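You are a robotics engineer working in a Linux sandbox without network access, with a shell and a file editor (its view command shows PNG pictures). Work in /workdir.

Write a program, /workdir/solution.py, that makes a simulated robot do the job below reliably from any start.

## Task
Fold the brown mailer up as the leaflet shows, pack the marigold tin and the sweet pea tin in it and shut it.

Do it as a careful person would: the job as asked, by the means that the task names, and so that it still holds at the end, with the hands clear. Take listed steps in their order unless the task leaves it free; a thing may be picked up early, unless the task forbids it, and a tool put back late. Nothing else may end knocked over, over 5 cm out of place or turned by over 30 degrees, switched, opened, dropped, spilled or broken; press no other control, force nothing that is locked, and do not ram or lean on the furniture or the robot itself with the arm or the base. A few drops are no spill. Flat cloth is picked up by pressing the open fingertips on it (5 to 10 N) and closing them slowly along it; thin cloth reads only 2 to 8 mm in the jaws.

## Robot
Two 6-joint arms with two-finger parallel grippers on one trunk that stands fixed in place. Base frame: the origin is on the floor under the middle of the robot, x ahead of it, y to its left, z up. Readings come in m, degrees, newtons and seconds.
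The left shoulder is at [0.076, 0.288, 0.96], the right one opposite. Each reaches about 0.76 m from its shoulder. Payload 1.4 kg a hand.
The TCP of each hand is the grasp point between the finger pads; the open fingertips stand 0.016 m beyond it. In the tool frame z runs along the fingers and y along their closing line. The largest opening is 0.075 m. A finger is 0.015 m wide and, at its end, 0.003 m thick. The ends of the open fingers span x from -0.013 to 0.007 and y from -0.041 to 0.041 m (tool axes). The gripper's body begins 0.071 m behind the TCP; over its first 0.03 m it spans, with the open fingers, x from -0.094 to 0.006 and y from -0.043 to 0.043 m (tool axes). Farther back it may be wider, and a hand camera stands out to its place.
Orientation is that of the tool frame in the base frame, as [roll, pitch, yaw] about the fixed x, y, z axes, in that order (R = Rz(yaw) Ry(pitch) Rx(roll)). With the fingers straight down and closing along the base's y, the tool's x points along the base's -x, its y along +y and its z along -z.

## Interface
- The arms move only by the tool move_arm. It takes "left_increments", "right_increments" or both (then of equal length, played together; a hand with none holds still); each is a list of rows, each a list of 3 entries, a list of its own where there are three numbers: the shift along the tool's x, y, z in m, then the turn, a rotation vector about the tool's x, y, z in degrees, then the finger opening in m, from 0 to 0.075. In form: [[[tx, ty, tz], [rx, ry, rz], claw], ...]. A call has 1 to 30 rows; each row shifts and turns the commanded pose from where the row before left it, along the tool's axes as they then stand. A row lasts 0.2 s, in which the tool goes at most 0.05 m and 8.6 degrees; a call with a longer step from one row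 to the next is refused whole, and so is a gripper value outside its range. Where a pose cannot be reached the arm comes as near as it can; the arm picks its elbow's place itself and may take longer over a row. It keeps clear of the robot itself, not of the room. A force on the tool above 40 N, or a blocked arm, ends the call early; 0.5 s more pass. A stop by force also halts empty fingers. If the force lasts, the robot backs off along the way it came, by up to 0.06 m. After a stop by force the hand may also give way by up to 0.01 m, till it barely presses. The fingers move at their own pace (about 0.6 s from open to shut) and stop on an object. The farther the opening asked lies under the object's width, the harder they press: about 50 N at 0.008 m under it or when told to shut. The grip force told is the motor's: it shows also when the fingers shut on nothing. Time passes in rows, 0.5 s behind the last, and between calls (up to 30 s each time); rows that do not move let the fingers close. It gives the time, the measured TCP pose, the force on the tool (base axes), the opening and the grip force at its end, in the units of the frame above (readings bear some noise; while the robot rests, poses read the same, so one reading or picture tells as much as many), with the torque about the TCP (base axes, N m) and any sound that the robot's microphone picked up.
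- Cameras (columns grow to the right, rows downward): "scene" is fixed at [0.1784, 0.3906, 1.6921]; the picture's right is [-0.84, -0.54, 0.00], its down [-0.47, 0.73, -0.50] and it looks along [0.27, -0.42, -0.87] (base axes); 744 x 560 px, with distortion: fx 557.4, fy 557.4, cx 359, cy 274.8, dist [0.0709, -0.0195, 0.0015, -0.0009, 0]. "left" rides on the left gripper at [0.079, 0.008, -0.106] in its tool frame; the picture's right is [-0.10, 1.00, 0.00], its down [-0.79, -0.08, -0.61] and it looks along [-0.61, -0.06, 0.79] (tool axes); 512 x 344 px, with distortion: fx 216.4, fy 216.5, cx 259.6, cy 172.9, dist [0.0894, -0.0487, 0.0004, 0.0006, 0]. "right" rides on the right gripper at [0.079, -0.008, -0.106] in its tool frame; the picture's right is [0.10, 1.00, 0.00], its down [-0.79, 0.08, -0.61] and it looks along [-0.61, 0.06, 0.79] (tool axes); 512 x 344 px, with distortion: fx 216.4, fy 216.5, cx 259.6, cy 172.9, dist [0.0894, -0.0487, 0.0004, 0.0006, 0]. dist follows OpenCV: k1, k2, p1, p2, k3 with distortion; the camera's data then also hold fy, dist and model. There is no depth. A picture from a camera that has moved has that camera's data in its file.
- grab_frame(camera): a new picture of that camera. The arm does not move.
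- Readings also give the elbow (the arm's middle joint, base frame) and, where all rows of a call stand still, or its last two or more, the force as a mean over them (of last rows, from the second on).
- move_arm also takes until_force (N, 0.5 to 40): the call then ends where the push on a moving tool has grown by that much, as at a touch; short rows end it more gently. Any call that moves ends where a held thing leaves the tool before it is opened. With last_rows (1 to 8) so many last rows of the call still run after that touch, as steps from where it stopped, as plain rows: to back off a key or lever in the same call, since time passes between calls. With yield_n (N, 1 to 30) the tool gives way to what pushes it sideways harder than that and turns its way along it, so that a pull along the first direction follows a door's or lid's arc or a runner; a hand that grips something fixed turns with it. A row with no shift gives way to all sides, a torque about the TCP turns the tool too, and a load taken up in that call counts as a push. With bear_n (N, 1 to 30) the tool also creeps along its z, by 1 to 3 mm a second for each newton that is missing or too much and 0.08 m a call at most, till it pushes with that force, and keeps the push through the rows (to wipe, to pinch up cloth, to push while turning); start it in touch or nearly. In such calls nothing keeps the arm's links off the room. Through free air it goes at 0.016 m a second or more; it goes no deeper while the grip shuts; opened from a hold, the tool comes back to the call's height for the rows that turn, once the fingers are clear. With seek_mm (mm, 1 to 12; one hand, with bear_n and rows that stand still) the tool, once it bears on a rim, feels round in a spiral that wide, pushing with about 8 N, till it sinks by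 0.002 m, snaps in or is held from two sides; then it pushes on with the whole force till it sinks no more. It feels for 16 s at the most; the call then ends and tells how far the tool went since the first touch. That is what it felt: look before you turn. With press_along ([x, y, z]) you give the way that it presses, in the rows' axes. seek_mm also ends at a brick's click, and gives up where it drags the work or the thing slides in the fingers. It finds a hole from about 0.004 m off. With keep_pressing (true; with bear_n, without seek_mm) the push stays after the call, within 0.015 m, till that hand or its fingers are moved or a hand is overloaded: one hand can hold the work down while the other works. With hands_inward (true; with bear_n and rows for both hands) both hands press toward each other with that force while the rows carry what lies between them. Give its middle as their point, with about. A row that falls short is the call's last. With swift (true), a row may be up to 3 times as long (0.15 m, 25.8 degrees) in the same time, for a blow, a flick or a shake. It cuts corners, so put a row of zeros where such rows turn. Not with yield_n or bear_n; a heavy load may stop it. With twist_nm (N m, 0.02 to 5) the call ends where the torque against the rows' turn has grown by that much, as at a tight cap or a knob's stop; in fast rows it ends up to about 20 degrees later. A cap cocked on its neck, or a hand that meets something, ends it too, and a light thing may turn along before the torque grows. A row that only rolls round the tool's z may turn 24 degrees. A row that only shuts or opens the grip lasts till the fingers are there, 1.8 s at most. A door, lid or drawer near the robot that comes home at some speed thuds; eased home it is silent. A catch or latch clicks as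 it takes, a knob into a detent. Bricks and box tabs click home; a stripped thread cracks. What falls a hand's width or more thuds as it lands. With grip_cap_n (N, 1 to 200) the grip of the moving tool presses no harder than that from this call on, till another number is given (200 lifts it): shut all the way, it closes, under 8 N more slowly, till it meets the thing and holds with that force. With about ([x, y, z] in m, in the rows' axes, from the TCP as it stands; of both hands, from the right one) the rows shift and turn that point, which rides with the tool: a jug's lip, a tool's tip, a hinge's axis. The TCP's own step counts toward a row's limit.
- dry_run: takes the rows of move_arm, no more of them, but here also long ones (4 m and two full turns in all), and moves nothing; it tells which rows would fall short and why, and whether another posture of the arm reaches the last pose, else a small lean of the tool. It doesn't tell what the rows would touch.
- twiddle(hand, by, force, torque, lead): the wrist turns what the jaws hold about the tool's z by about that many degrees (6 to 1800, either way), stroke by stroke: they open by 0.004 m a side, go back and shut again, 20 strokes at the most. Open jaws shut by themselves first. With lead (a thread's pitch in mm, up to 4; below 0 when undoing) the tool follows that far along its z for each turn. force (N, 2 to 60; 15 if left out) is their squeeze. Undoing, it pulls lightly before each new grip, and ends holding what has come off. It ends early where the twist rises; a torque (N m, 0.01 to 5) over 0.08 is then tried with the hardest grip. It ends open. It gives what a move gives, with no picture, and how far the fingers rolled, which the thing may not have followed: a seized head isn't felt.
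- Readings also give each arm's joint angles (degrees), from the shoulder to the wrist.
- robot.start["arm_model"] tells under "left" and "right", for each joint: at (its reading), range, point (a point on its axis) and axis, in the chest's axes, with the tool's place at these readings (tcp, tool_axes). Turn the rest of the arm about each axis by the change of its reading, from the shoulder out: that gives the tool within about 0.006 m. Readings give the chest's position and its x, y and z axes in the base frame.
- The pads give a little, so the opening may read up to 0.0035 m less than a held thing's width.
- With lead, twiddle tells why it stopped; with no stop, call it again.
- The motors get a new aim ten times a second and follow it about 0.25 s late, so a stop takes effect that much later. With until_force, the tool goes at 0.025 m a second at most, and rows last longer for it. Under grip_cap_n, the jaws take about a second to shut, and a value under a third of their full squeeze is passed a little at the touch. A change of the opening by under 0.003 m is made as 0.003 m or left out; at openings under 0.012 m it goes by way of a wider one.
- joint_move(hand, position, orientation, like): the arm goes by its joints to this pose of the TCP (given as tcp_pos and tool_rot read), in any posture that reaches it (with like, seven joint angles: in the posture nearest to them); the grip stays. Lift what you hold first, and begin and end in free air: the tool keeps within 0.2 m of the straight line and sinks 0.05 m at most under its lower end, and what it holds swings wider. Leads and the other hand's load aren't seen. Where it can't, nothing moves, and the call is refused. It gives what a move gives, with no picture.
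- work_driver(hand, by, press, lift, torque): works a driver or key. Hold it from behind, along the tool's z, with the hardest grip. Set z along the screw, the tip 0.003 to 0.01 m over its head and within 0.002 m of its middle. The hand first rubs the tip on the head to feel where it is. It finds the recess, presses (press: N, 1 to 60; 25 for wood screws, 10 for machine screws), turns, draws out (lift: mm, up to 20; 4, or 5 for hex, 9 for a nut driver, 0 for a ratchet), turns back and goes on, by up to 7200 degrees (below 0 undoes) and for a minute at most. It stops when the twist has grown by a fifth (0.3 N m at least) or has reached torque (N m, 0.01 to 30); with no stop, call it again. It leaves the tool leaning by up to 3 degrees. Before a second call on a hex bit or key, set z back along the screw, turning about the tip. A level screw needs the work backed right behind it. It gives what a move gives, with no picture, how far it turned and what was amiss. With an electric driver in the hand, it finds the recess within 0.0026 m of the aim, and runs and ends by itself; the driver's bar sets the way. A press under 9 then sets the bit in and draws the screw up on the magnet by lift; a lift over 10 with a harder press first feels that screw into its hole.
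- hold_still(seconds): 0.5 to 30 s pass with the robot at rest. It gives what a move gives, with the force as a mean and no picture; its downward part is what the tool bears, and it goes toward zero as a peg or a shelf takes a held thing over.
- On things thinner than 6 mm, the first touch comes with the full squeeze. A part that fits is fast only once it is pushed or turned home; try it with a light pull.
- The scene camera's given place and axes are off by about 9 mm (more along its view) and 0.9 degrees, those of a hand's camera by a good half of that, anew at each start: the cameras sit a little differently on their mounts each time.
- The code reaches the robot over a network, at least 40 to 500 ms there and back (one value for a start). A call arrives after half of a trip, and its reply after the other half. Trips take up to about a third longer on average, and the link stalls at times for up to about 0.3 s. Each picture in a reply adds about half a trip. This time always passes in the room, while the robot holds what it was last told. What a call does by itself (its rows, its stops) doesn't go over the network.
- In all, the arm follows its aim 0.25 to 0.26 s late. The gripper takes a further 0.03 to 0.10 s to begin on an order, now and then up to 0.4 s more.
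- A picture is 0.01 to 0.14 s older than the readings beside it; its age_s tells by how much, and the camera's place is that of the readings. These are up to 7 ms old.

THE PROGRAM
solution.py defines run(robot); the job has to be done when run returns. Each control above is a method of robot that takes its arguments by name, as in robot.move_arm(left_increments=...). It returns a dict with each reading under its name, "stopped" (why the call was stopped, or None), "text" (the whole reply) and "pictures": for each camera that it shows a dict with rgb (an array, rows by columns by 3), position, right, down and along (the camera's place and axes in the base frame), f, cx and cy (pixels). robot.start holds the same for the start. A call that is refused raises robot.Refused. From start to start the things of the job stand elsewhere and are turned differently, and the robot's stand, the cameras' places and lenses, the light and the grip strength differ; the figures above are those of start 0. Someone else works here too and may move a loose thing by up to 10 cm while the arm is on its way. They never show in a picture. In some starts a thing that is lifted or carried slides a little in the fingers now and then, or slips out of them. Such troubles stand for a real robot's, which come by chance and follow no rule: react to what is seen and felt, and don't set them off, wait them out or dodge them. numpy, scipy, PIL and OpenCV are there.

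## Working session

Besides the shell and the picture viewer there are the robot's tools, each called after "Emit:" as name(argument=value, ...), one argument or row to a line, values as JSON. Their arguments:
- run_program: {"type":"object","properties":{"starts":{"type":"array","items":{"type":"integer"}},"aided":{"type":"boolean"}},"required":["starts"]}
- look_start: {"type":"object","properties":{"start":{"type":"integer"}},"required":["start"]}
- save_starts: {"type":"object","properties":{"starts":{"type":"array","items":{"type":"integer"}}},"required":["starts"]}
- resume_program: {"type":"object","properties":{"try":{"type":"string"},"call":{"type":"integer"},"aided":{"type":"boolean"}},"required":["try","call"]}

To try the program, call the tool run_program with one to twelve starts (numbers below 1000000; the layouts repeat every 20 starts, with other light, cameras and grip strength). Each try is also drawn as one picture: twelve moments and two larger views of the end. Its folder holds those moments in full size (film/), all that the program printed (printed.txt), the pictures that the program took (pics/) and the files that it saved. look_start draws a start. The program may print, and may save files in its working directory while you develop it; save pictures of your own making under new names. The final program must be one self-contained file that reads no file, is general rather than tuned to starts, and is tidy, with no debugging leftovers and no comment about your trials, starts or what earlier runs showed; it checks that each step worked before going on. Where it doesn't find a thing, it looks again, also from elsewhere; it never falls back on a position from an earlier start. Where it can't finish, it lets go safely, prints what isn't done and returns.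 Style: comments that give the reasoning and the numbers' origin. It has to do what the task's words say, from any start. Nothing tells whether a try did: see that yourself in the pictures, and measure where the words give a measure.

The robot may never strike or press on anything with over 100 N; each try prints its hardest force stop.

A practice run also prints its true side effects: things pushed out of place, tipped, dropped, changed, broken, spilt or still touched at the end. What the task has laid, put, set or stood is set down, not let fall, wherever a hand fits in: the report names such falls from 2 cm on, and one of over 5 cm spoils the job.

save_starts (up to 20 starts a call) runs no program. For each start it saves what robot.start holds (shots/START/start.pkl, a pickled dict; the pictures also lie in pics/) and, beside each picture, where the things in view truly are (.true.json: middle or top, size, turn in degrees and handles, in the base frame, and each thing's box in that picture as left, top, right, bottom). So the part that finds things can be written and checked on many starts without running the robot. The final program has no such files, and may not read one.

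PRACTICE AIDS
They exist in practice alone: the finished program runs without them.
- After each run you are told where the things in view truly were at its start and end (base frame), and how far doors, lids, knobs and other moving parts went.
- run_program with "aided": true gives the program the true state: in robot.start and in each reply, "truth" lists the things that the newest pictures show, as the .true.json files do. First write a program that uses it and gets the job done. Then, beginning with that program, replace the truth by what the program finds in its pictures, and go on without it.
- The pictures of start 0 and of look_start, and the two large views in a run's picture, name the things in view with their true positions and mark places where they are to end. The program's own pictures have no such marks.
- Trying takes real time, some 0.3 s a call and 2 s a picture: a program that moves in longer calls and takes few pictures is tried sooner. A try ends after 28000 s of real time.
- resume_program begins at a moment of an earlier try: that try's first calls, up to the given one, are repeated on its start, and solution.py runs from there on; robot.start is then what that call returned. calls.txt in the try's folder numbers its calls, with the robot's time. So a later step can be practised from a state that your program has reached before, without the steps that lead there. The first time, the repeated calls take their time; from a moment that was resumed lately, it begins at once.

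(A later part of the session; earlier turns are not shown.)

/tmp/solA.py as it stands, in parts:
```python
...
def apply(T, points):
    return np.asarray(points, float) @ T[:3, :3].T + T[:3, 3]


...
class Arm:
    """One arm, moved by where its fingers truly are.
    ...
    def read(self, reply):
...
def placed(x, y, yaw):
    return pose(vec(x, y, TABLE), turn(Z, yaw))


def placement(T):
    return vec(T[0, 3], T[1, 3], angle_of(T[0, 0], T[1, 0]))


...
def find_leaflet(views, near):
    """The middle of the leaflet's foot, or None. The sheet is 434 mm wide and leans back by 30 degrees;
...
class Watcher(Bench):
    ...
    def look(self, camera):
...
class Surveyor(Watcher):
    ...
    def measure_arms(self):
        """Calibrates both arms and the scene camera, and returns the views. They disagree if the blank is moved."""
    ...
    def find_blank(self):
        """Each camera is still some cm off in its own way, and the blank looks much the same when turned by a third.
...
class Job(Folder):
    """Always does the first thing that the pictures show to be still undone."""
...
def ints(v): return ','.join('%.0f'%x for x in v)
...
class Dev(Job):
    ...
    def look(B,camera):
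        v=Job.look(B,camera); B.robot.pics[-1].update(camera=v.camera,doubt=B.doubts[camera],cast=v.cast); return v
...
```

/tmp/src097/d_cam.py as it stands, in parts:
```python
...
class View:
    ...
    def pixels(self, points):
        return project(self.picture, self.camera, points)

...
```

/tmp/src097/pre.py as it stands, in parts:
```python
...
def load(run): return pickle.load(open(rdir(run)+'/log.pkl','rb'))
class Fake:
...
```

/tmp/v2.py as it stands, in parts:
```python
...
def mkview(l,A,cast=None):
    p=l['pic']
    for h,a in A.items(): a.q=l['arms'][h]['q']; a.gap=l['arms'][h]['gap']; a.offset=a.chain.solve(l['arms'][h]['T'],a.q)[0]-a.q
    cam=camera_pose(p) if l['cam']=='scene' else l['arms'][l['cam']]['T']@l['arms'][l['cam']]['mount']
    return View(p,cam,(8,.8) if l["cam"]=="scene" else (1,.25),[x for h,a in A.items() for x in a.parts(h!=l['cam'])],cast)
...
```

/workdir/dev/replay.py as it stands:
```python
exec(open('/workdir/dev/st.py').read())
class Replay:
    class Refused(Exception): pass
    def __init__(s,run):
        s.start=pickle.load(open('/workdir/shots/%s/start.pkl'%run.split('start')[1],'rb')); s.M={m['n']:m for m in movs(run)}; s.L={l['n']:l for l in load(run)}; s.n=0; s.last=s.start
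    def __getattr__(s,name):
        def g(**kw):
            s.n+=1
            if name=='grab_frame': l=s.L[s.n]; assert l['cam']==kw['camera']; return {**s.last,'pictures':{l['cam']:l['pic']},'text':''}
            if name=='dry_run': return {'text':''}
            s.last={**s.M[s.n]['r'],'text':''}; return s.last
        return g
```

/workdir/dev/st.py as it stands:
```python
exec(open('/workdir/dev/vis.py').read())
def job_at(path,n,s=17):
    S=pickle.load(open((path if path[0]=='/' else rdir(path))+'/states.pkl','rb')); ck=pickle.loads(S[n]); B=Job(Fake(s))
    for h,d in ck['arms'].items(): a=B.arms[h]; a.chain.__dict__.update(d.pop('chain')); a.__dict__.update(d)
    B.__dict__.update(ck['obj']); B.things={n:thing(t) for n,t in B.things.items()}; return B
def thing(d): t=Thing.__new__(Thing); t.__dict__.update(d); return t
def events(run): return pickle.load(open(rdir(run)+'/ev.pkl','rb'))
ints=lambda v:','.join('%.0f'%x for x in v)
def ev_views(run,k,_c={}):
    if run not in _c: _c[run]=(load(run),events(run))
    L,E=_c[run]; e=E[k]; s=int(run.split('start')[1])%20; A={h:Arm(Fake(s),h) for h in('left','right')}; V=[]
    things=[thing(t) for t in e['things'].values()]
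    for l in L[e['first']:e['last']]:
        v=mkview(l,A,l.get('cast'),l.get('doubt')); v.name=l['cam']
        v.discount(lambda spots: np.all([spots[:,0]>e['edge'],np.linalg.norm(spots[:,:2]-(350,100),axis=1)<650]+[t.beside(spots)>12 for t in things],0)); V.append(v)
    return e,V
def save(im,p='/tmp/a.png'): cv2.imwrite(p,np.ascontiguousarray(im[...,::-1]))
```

```bash
cd /workdir; grep -n -A16 "^def rate_places" src/*.py | cut -d- -f3- ; grep -n -A6 "^def search" src/*.py | cut -d- -f3-; sed -n '/^class View/,$p' src/d_cam.py | head -50; ls -la runs/098_start12[047]/log.pkl; cat > /tmp/lf2.py <<'E'
exec(open('/workdir/dev/st.py').read())
D=pickle.load(open('/tmp/lf.pkl','rb')); ims=[]
for run,s,got,box,(l,) in D:
    if s in(4,7,5,8):
        A={h:Arm(Fake(s),h) for h in('left','right')}; v=mkview(l,A,l.get('cast')); im=l['pic']['rgb'].copy(); T=placed(*map(float,got.split(',')))
        for p in v.pixels(apply(T,[(up*.5,a,up*.866) for a in(-138,0,138) for up in(50,138,226)])): cv2.circle(im,tuple(p.astype(int)),4,(255,0,0),-1)
        ims.append(cv2.resize(im,(620,467)))
save(np.vstack([np.hstack(ims[:2]),np.hstack(ims[2:4])]))
E
python3 /tmp/lf2.py
```

```text
src/d_fit.py:165:def rate_places(views, image, points, place, spans, steps, signs=1):
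    """Tries a pattern of points all round a place. Returns the places and their ratings: the mean, at the signed
    points, of the image that `image` draws from a view, summed over the views."""
    xs, ys, yaws = (at + np.arange(-span, span + 0.1, step) for at, span, step in zip(place, spans, steps))
    images, spots = [image(view) for view in views], grid(xs, ys, TABLE)[:, :, None]
    shares = np.array([sum((read_at(image, view.pixels(spots + points @ turn(Z, yaw).T)) * signs).mean(2)
                           for view, image in zip(views, images)) for yaw in yaws])
    return np.array([(x, y, yaw) for yaw, x, y in product(yaws, xs, ys)]), shares.ravel()


def search(*what):
    places, shares = rate_places(*what)
    return places[shares.argmax()], shares.max()


def best_few(places, shares, count):
    """The best rated places that are well apart."""
src/d_fit.py:175:def search(*what):
    places, shares = rate_places(*what)
    return places[shares.argmax()], shares.max()


def best_few(places, shares, count):
    """The best rated places that are well apart."""
class View:
    """A picture and its camera's pose. Colours are logarithms of ratios, which shadow and exposure leave alone,
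    and count from the grey table's (the `cast`). Card is then 0.4 to 0.9 warmer than the table."""

    def __init__(self, picture, camera, doubt, robot_parts, cast=None):
        self.picture, self.camera, self.doubt = picture, camera, np.repeat(doubt, 3)
        smooth = cv2.GaussianBlur(picture["rgb"].astype(np.float32), (0, 0), 0.6)
        red, green, blue = np.log(smooth + 8).transpose(2, 0, 1)
        self.light = (red + green + blue) / 3
        covered = self.cover(robot_parts)
        spots = self.pixels(grid(np.arange(230, 520, 6), np.arange(-300, 500, 6), TABLE))
        spots = spots[read_at(1 - covered.astype(np.float32), spots) > 0.99]
        light, warmth, redness = (read_at(image, spots) for image in (self.light, red - blue, red - green))
        if cast is None:
            bright = light > np.median(light) - 0.3
            grey = bright & (abs(warmth - np.percentile(warmth[bright], 12)) < 0.1)
            cast = np.median(warmth[grey]), np.median(redness[grey])
        self.cast, self.warmth, self.redness = cast, red - blue - cast[0], red - green - cast[1]
        grey = abs(warmth - cast[0]) < 0.1
        table = np.percentile(light[grey], 70) if grey.sum() > 200 else np.percentile(self.light, 90)
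        self.light -= table
        brown = (self.warmth > 0.3) & (self.light > -2)
        # Card only gets warmer than 0.7 in deep shade. The robot's dark parts are wider than a line of shadow.
        garish = (self.warmth > 0.55 - 0.55 * self.light) & (self.warmth > 0.75)
        odd = garish | (abs(self.redness - 0.42 * self.warmth) > 0.2) | ~brown & (self.light < -0.75)
        odd = cv2.morphologyEx(odd.astype(np.uint8), cv2.MORPH_OPEN, np.ones((5, 5)))
        self.known = 1 - cv2.dilate((odd | covered & ~brown).astype(np.float32), np.ones((3, 3)))
        self.card = np.clip(self.warmth / 0.21 - 1, -1, 1) * self.known  # 1 on card, -1 off it, 0 where one can't tell
        self.evidence = self.card

    def pixels(self, points):
        return project(self.picture, self.camera, points)

    def discount(self, bare):
        """Floor, wood and print may look like card, so its colour only counts in front of the bare table."""
        picture, (height, width) = self.picture, self.light.shape
        matrix = np.array([[picture["f"], 0, picture["cx"]], [0, picture["fy"], picture["cy"]], Z])
        pixels = grid(np.arange(1.5, height, 4), np.arange(1.5, width, 4), 0)[..., 1::-1]
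        flat = cv2.undistortPoints(pixels.reshape(-1, 1, 2).copy(), matrix, np.array(picture["dist"]))[:, 0]
        rays = np.c_[flat, np.ones(len(flat))] @ self.camera[:3, :3].T
        spots = self.camera[:3, 3] + rays * (TABLE - self.camera[2, 3]) / np.minimum(rays[:, 2:], -1e-3)
        counts = cv2.resize(bare(spots).reshape(pixels.shape[:2]).astype(np.float32), (width, height))
        self.evidence = np.minimum(self.card, counts)

    def cover(self, parts):
        """The pixels that these convex things cover, each given by points on it."""
        mask = np.zeros(self.light.shape, np.uint8)
        for points in parts:
            points = points[(points - self.camera[:3, 3]) @ self.camera[:3, 2] > 12]
            if len(points) > 2:
-rw-r--r-- 1 agent agent  77434494 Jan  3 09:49 runs/098_start120/log.pkl
-rw-r--r-- 1 agent agent  52733387 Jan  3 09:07 runs/098_start124/log.pkl
-rw-r--r-- 1 agent agent 141438372 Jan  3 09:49 runs/098_start127/log.pkl
```

View /tmp/a.png

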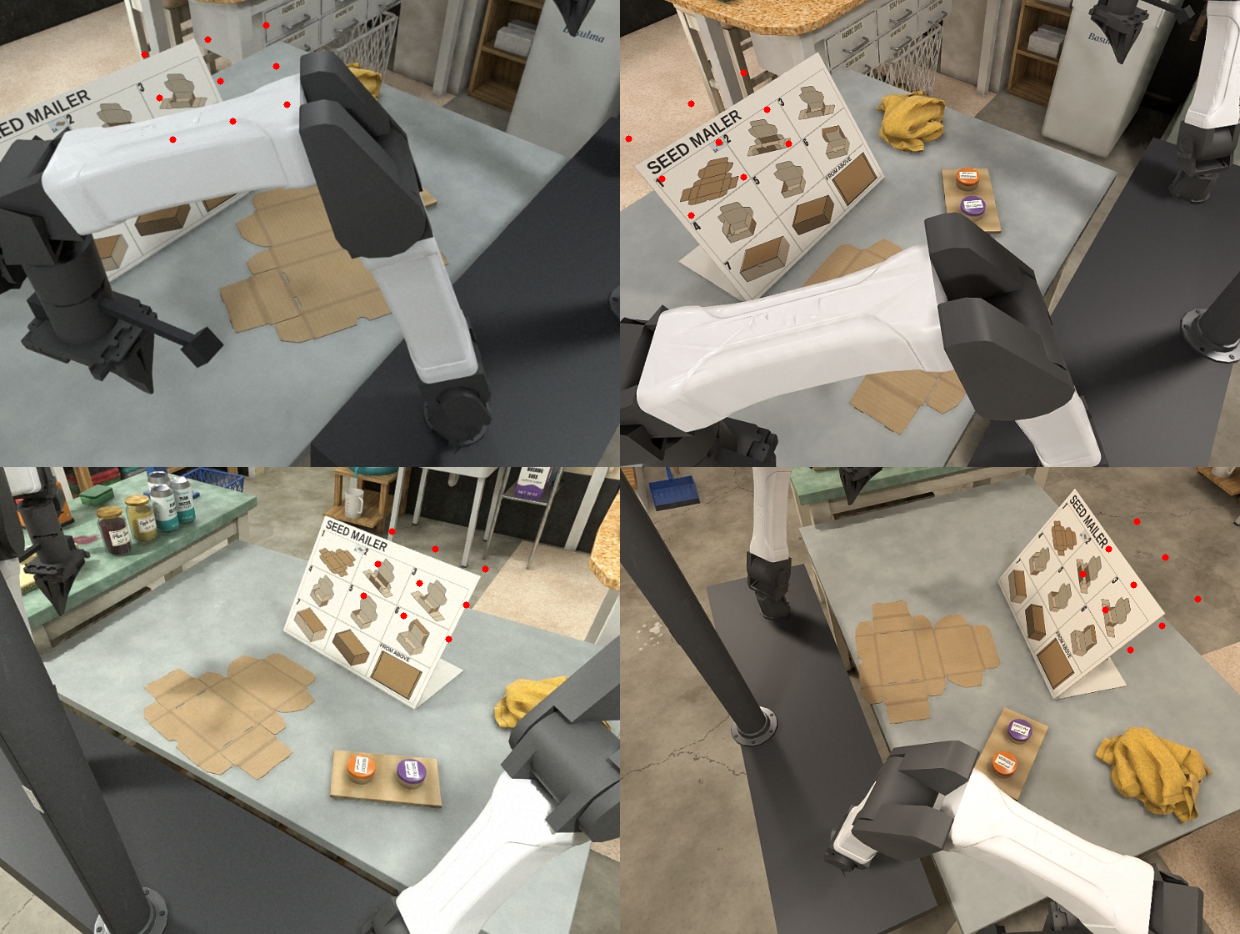

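Emit:
save_starts(
  starts=[120,121,122,123,124,125,126,127,128,129,134,137],
)

```text
shots/120: start.pkl, pics/000_scene.true.json, pics/000_right.true.json, pics/000_left.true.json
shots/121: start.pkl, pics/000_scene.true.json, pics/000_right.true.json, pics/000_left.true.json
shots/122: start.pkl, pics/000_scene.true.json, pics/000_right.true.json, pics/000_left.true.json
shots/123: start.pkl, pics/000_scene.true.json, pics/000_right.true.json, pics/000_left.true.json
shots/124: start.pkl, pics/000_scene.true.json, pics/000_right.true.json, pics/000_left.true.json
shots/125: start.pkl, pics/000_scene.true.json, pics/000_right.true.json, pics/000_left.true.json
shots/126: start.pkl, pics/000_scene.true.json, pics/000_right.true.json, pics/000_left.true.json
shots/127: start.pkl, pics/000_scene.true.json, pics/000_right.true.json, pics/000_left.true.json
shots/128: start.pkl, pics/000_scene.true.json, pics/000_right.true.json, pics/000_left.true.json
shots/129: start.pkl, pics/000_scene.true.json, pics/000_right.true.json, pics/000_left.true.json
shots/134: start.pkl, pics/000_scene.true.json, pics/000_right.true.json, pics/000_left.true.json
shots/137: start.pkl, pics/000_scene.true.json, pics/000_right.true.json, pics/000_left.true.json
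```

```bash
cd /workdir; cat > /tmp/lf3.py <<'E'
exec(open('/workdir/dev/replay.py').read())
import sys
for s in sys.argv[1:]:
    B=Job(Replay('098_start'+s)); B.find_blank(); views=B.measure_arms()+[B.look('scene')]; pickle.dump((B.box,[v.__dict__ for v in views]),open('/tmp/views%s.pkl'%s,'wb'))
    x,y,_=placement(B.box); t=time.time(); o=[]
    _nd=narrow_down
    def narrow_down(*a): r=_nd(*a); o.append('%s:%.2f'%(ints(r[0]),r[1])); return r
    for V in(views[-1:],views[:-1],views): find_leaflet(V,(x+300,y,0))
    narrow_down=_nd; print(s,ints((x,y)),*o,'%.0fs'%(time.time()-t),flush=True)
E
export OMP_NUM_THREADS=1; (python3 /tmp/lf3.py 120 121 122 123 124 125 > /tmp/h0.txt 2>&1 & python3 /tmp/lf3.py 126 127 128 129 134 137 > /tmp/h1.txt 2>&1; wait); cat /tmp/h0.txt /tmp/h1.txt
```

```text
120 379,119 679,44,0:0.58 684,41,0:1.85 684,44,-2:2.32 1s
121 203,176 543,239,-14:0.49 548,245,-16:0.53 543,239,-14:0.97 1s
122 290,259 605,250,-14:0.36 605,265,-18:1.42 605,259,-16:1.73 1s
123 390,164 695,200,16:0.56 695,200,14:1.61 695,200,16:2.16 0s
124 363,140 583,35,-18:0.20 628,266,-4:1.66 638,266,-2:1.83 1s
125 334,163 639,115,0:0.55 634,121,-6:1.39 634,115,0:1.95 1s
126 440,217 730,238,4:0.55 735,238,6:1.92 735,244,4:2.44 1s
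127 375,237 675,84,-16:0.51 675,78,-12:0.99 675,84,-16:1.49 1s
128 309,158 644,122,-6:0.55 654,125,-10:0.87 649,122,-8:1.37 1s
129 305,168 665,147,8:0.56 630,294,6:1.50 630,294,6:1.92 1s
134 341,205 611,169,-2:0.57 611,163,0:1.80 611,169,-2:2.34 1s
137 359,62 699,131,-4:0.48 709,131,-6:1.80 704,131,-6:2.22 1s
```

```bash
cd /workdir; wc -l src/*.py; ls runs | tail -30; cat mk.sh; cat mockall.sh
```

```text
   117 src/a_geom.py
    93 src/a_hand.py
   327 src/b_arm.py
   116 src/c_model.py
    85 src/d_cam.py
   185 src/d_fit.py
    54 src/e_flat.py
    67 src/e_state.py
    92 src/e_things.py
   215 src/f_plan.py
   390 src/g_strokes.py
   177 src/h_bench.py
    99 src/i_steps.py
   109 src/l_watch.py
   181 src/l_xsurvey.py
   166 src/m_mover.py
   192 src/n_job.py
   163 src/o_run.py
    16 src/pre.py
    13 src/t1.py
    19 src/t2.py
    19 src/t3.py
     2 src/t4.py
    43 src/x_dev.py
     2 src/y_ck.py
    95 src/z1.py
  3037 total
090_start97
091_start101
091_start102
091_start108
091_start109
091_start111
091_start112
091_start114
091_start115
091_start116
091_start117
091_start118
091_start119
092_start117
093_start117
094_start117
095_start117
096_start117
098_start120
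098_start121
098_start122
098_start123
098_start124
098_start125
098_start126
098_start127
098_start128
098_start129
098_start134
098_start137
#!/bin/bash
cd /workdir/src; cat [a-w]_*.py x_dev.py "$@" > ../solution.py
#!/bin/bash
# usage: mockall.sh solfile starts...
S=$1; shift; export OMP_NUM_THREADS=1 OPENBLAS_NUM_THREADS=1 SOL=$S
printf '%s\n' "$@" | xargs -P2 -I{} sh -c 'python3 /workdir/dev/mockbot.py {} 2>&1 | tr "\n" " " | cut -c1-330; echo' > /tmp/mockall.txt 2>&1
```

```bash
cd /workdir; cat src/o_run.py; cat src/i_steps.py
```

```text
# ---- The job ----

# `done` is asked with the degrees that a fold may fall short by; `guesses` are the folds after a success and after
# usual failures; `before` are the folds at its beginning if all goes as expected.
Task = namedtuple("Task", "name done step work guesses before")
SIDES = ("left", "right")
ATTEMPTS = 8


class Job(Folder):
    """Always does the first thing that the pictures show to be still undone."""

    def __init__(self, robot):
        super().__init__(robot)
        self.tasks, self.passed, self.latest = [], set(), None
        self.list_tasks()

    def add(self, name, done, step, work, *guesses):
        before = {name: angle for task in self.tasks for guess in task.guesses[:1] for name, angle in guess.items()}
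        self.tasks.append(Task(name, done, step, work, guesses, before))

    def past(self, *limits):
        """A test for any one of some folds, or of sums of folds, being past its angle."""
        return lambda ease: any(sum(self.angles.get(name, 0) for name in names) > angle - ease
                                for *names, angle in limits)

    def closing(self):
        return bool(self.tried["lower the lid"])

    def till_closing(self, limit):
        """Wings and tuck are squeezed and hidden as the lid comes down, and are no longer judged then."""
        return lambda ease: self.closing() or self.past(limit)(ease)

    def list_tasks(self):
        """In the leaflet's order, after the four free edges have been prised off the table."""
        for name, *roots in (("left inner", "left outer"), ("right inner", "right outer"),
                             ("front", "front"), ("tuck", "back", "lid")):
            self.add(f"prise the {name} flap", self.past((name, 9), (*roots, 25)), partial(prise_step, name),
                     partial(self.prise, name), {name: 12})
        ears = lambda wall: {f"{side} {wall} ear": -38 for side in SIDES}
        wings = {f"{side} wing": 0 for side in SIDES}
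        self.add("straighten the lid", lambda ease: self.angles.get("back", 0) > 55 or self.angles.get("lid", 0) < 35,
                 straighten_step, self.bend_tuck, {"back": 26, "lid": -3, "tuck": 3})
        self.add("raise the back wall", self.past(("back", 83), ("left back ear", 15)),
                 partial(wall_step, "back"), self.raise_wall,
                 {"back": 92, "lid": -7, "tuck": 10, **wings, **ears("back")}, {"back": 16, "lid": 90, "tuck": -10})
        self.add("lean the lid back", lambda ease: self.angles.get("lid", 0) < 8 + ease or self.closing(),
                 lean_step, self.bend_tuck, {"lid": -7})
        self.add("raise the front wall", self.past(("front", 83), ("left front ear", 15)),
                 partial(wall_step, "front"), self.raise_wall, {"front": 95, **ears("front")})
        for side, wall in product(SIDES, ("back", "front")):
            name = f"{side} {wall} ear"
            self.add(f"fold the {name} in", self.past((name, 79), (f"{side} outer", 25)), partial(ear_step, name),
                     self.fold_ear, {name: 85})
        for wall in ("back", "front"):
            self.add(f"square the {wall} wall", lambda ease, wall=wall: self.square(wall), partial(square_step, wall),
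                     self.square_wall, {wall: 89})
        for side in SIDES:      # an outer wall only stays up once its inner wall has latched
            self.add(f"raise the {side} flap",
                     self.past((f"{side} outer", 30), (f"{side} top", f"{side} inner", HOOKED + 8)),
                     partial(flap_step, side), self.raise_flap, side_angles(side, 48, 10, 15))
            self.add(f"roll the {side} flap in", partial(self.rolled, side), partial(roll_step, side),
                     partial(self.roll_flap, side), side_angles(side, 90, 90, 90), side_angles(side, 55, 42, 62))
            self.add(f"press the {side} side home", partial(self.home, side), partial(home_step, side),
                     partial(self.press_home, side), side_angles(side, 90, 90, 90))
        for side in SIDES:
            self.add(f"fold the {side} wing", self.till_closing((f"{side} wing", 92)), partial(wing_step, side),
                     self.fold_wing, {f"{side} wing": 97, "lid": -5})
        self.add("bend the tuck", self.till_closing(("tuck", 42)), tuck_step, self.bend_tuck, {"lid": -23, "tuck": 49})
        for name in TINS:
            self.add(f"pack the {name}", lambda ease, name=name: name in self.packed, partial(self.packing, name),
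                     partial(self.pack, name))
        self.add("lower the lid", lambda ease: self.closing() and self.past(("lid", 15))(ease),
                 lower_step, self.lower_lid, {"lid": 26, "tuck": 50})
        self.add("shut the lid", lambda ease: self.closing() and self.past(("lid", 84))(ease), lid_step, self.shut_lid,
                 {"lid": 90, "tuck": 90, "left wing": 92, "right wing": 92}, {"lid": 50, "tuck": 60})

    def undone(self):
        """Each attempt makes a task 1 degree easier. One that has passed gets 4 more, as folds are seen to about 2."""
        ease = lambda task: len(self.tried[task.name]) + 4 * (task.name in self.passed)
        return [task for task in self.tasks if not task.done(ease(task))]

    def attempt(self, task, later):
        self.latest = task.name
        try:
            grip, holder = self.arrange(task, later)
        finally:
            self.tried[task.name].append(placement(self.box))
        self.begin(grip, holder)
        self.guesses = list(task.guesses)
        task.work(grip)
        if holder:
            holder.let_go()

    def square(self, wall):
        """A side flap only rolls over the ears and latches if their wall stands at 86 degrees; then it holds it."""
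        least = 86.5 - len(self.tried[f"square the {wall} wall"])
        return self.angles.get(wall, 0) > least or any(map(self.stands, SIDES))

    def stands(self, side):
        return upright(side, self.angles) or side in self.clicked and self.angles.get(f"{side} outer", 0) > 80

    def home(self, side, ease):
        """A side is home when its tabs have clicked. Till then it is pressed and rolled by turns, three times over."""
        return f"{side} inner" in self.locked or len(self.tried[f"press the {side} side home"]) >= 3

    def rolled(self, side, ease):
        return self.stands(side) and (self.latest != f"press the {side} side home" or self.home(side, ease))

    def take_stock(self):
        """A side that stands and has clicked is latched. Once both are, they hold front and back square as well."""
        # A hand that holds the box lets go last, unless it bars the other's way.
        for arm in (self.worker, self.worker.partner, self.worker):
            self.withdraw(arm)
        self.inspect()
        for side in SIDES:
            if self.stands(side) and side in self.clicked:
                both = all(f"{other} inner" in self.locked for other in SIDES if other != side)
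                self.locked.update({name: 90 for name in side_angles(side, 90, 90, 90) if both or side in name})
        self.angles.update(self.locked)
        for name in TINS:
            if name not in self.things and name not in self.packed:
                self.seek_tin(name, [self.look("scene")])

    def finish(self):
        self.persist(self.survey)
        while self.undone():
            task, *later = self.undone()
            self.passed.update(earlier.name for earlier in self.tasks[:self.tasks.index(task)])
            if len(self.tried[task.name]) == ATTEMPTS:
                raise Trouble(f"{ATTEMPTS} attempts to {task.name} have failed")
            try:
                self.attempt(task, later)
            except Trouble as trouble:
                print(f"Could not {task.name}: {trouble}.")
            self.persist(self.take_stock)

    def stand_clear(self):
        """Lowers what a hand may still hold till it rests, lets go, and takes both hands away."""
        for arm in self.arms.values():
            if len(arm.load):
                with suppress(Trouble):
                    height = apply(arm.goal(), arm.load)[:, 2].min() - TABLE
                    arm.move(raised(arm.goal(), -height), step=5, until_force=15)
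                arm.load = np.zeros((0, 3))
                with suppress(Trouble):
                    arm.move(arm.pose(), 75)
            self.withdraw(arm)
        for arm in self.arms.values():
            with suppress(Trouble):
                self.park(arm)


def run(robot):
    job = Job(robot)
    try:
        job.finish()
    except (Trouble, robot.Refused) as trouble:
        print(f"Stopped: {trouble}. Not done: {', '.join(task.name for task in job.undone())}.")
    with suppress(robot.Refused):
        job.stand_clear()


# ---- The steps: each a stroke, and what the other hand holds meanwhile ----


def floor_hold(spots):
    return hold_stroke(vec(0, 0, 0), [(u, v, 0) for u, v in spots])


def prise_step(name, angles):
    return Step(angles, prise_stroke(name))


def wall_step(name, angles):
    stroke, clear = (front_stroke(), (5, 18)) if name == "front" else (back_stroke(), (-24, -36))
    return Step(angles, stroke, floor_hold(product((-35, 0, 35), clear)))


def side_hold(side):
    return floor_hold((-side_of(side) * u, v) for u in (20, 45, 65) for v in (-15, 15))


def ear_step(name, angles):
    return Step(angles, ear_stroke(name, angles), side_hold(name))


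def square_step(name, angles):
    return Step(angles, square_stroke(name, angles))


def flap_step(side, angles):
    return Step(angles, flap_stroke(side), side_hold(side))


def roll_step(side, angles):
    return Step(angles, roll_stroke(side, angles), side_hold(side))


def home_step(side, angles):
    return Step(angles, home_stroke(side))


def wing_step(side, angles):
    return Step(angles, wing_stroke(side, angles),
                floor_hold((-side_of(side) * u, v) for u in (0, 25, 50) for v in (-25, 0)))


def straighten_step(angles):
    """For when the lid has folded in place of the back wall. From 24 degrees the other way it springs back to flat."""
    return Step(angles, tuck_stroke(angles, (58, -24, 8), (48, -8, 5)), floor_hold(product((-35, 0, 35), (-24, -36))))


def lean_step(angles):
    """For when the lid has come to hang over the floor, where it is in the hands' way."""
    back, tuck = min(angles["back"], 90), angles["tuck"]
    return Step(angles, tuck_stroke(angles, (back, -32, tuck), (back, -10, tuck)),
                floor_hold(product((-45, 0, 45), (-30, -10))))


def tuck_step(angles):
    """The tuck must not go beyond 105 degrees: it is its spring against the front wall that keeps the lid shut.
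    The lid is bent back meanwhile, which spares the wrist a wide swing and leaves room for packing."""
    return Step(angles, tuck_stroke(angles, (90, -62, 105), (90, -29, 58)), wall_carry([np.eye(4)], sides=True))


class Packing(Step):
    """Sets a tin down in the box. The hand must lean alike when it picks it up, for the tin to stay level."""

    def __init__(self, angles, name, spot, bench):
        self.angles, self.name, grasps, tin = angles, name, [], bench.things[name]
        self.arm = min(bench.arms.values(), key=lambda arm: np.linalg.norm(arm.chain.points[0] - tin.place[:3, 3]))
        for lean in range(-27, 28, 9):
            pick = pick_stroke(tin, bench.box, all_round(tin_grasp(lean)))
            merit = merit_of(*pick.reach(self.arm, bench.box[None], self.without_tin(bench), True, pick.keys)).max()
            grasps += all_round(tin_grasp(lean), 12 * (1 - cos(lean)) + np.clip(6 - merit, 0, 30), 15)
        super().__init__(angles, tin_stroke(vec(*spot, CARD), grasps, 60, 66), hands=[self.arm.hand])

    def without_tin(self, bench):
        around = copy(bench)
        around.things = {name: thing for name, thing in bench.things.items() if name not in (self.name, "board")}
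        return around

    def pick(self, put, box, bench):
        """The merit and the grasp for taking the tin, given the grip that is to put it down."""
        stroke = pick_stroke(bench.things[self.name], box, all_round(put.chosen)).among(self.angles)
        return stroke.choose(self.arm, box, self.without_tin(bench))

    def plan(self, box, bench, margin=6):
        plan = super().plan(box, bench, margin)
        merit = self.pick(plan[1], box, bench)[0] if plan else NO_GO
        return (min(plan[0], merit + 3), *plan[1:]) if merit > NO_GO / 2 else None


def lower_step(angles):
    return Step(angles, lower_stroke(angles), then=lid_step({**angles, "lid": 26}))


def lid_step(angles):
    return Step(angles, lid_stroke(angles), stop_stroke())
```

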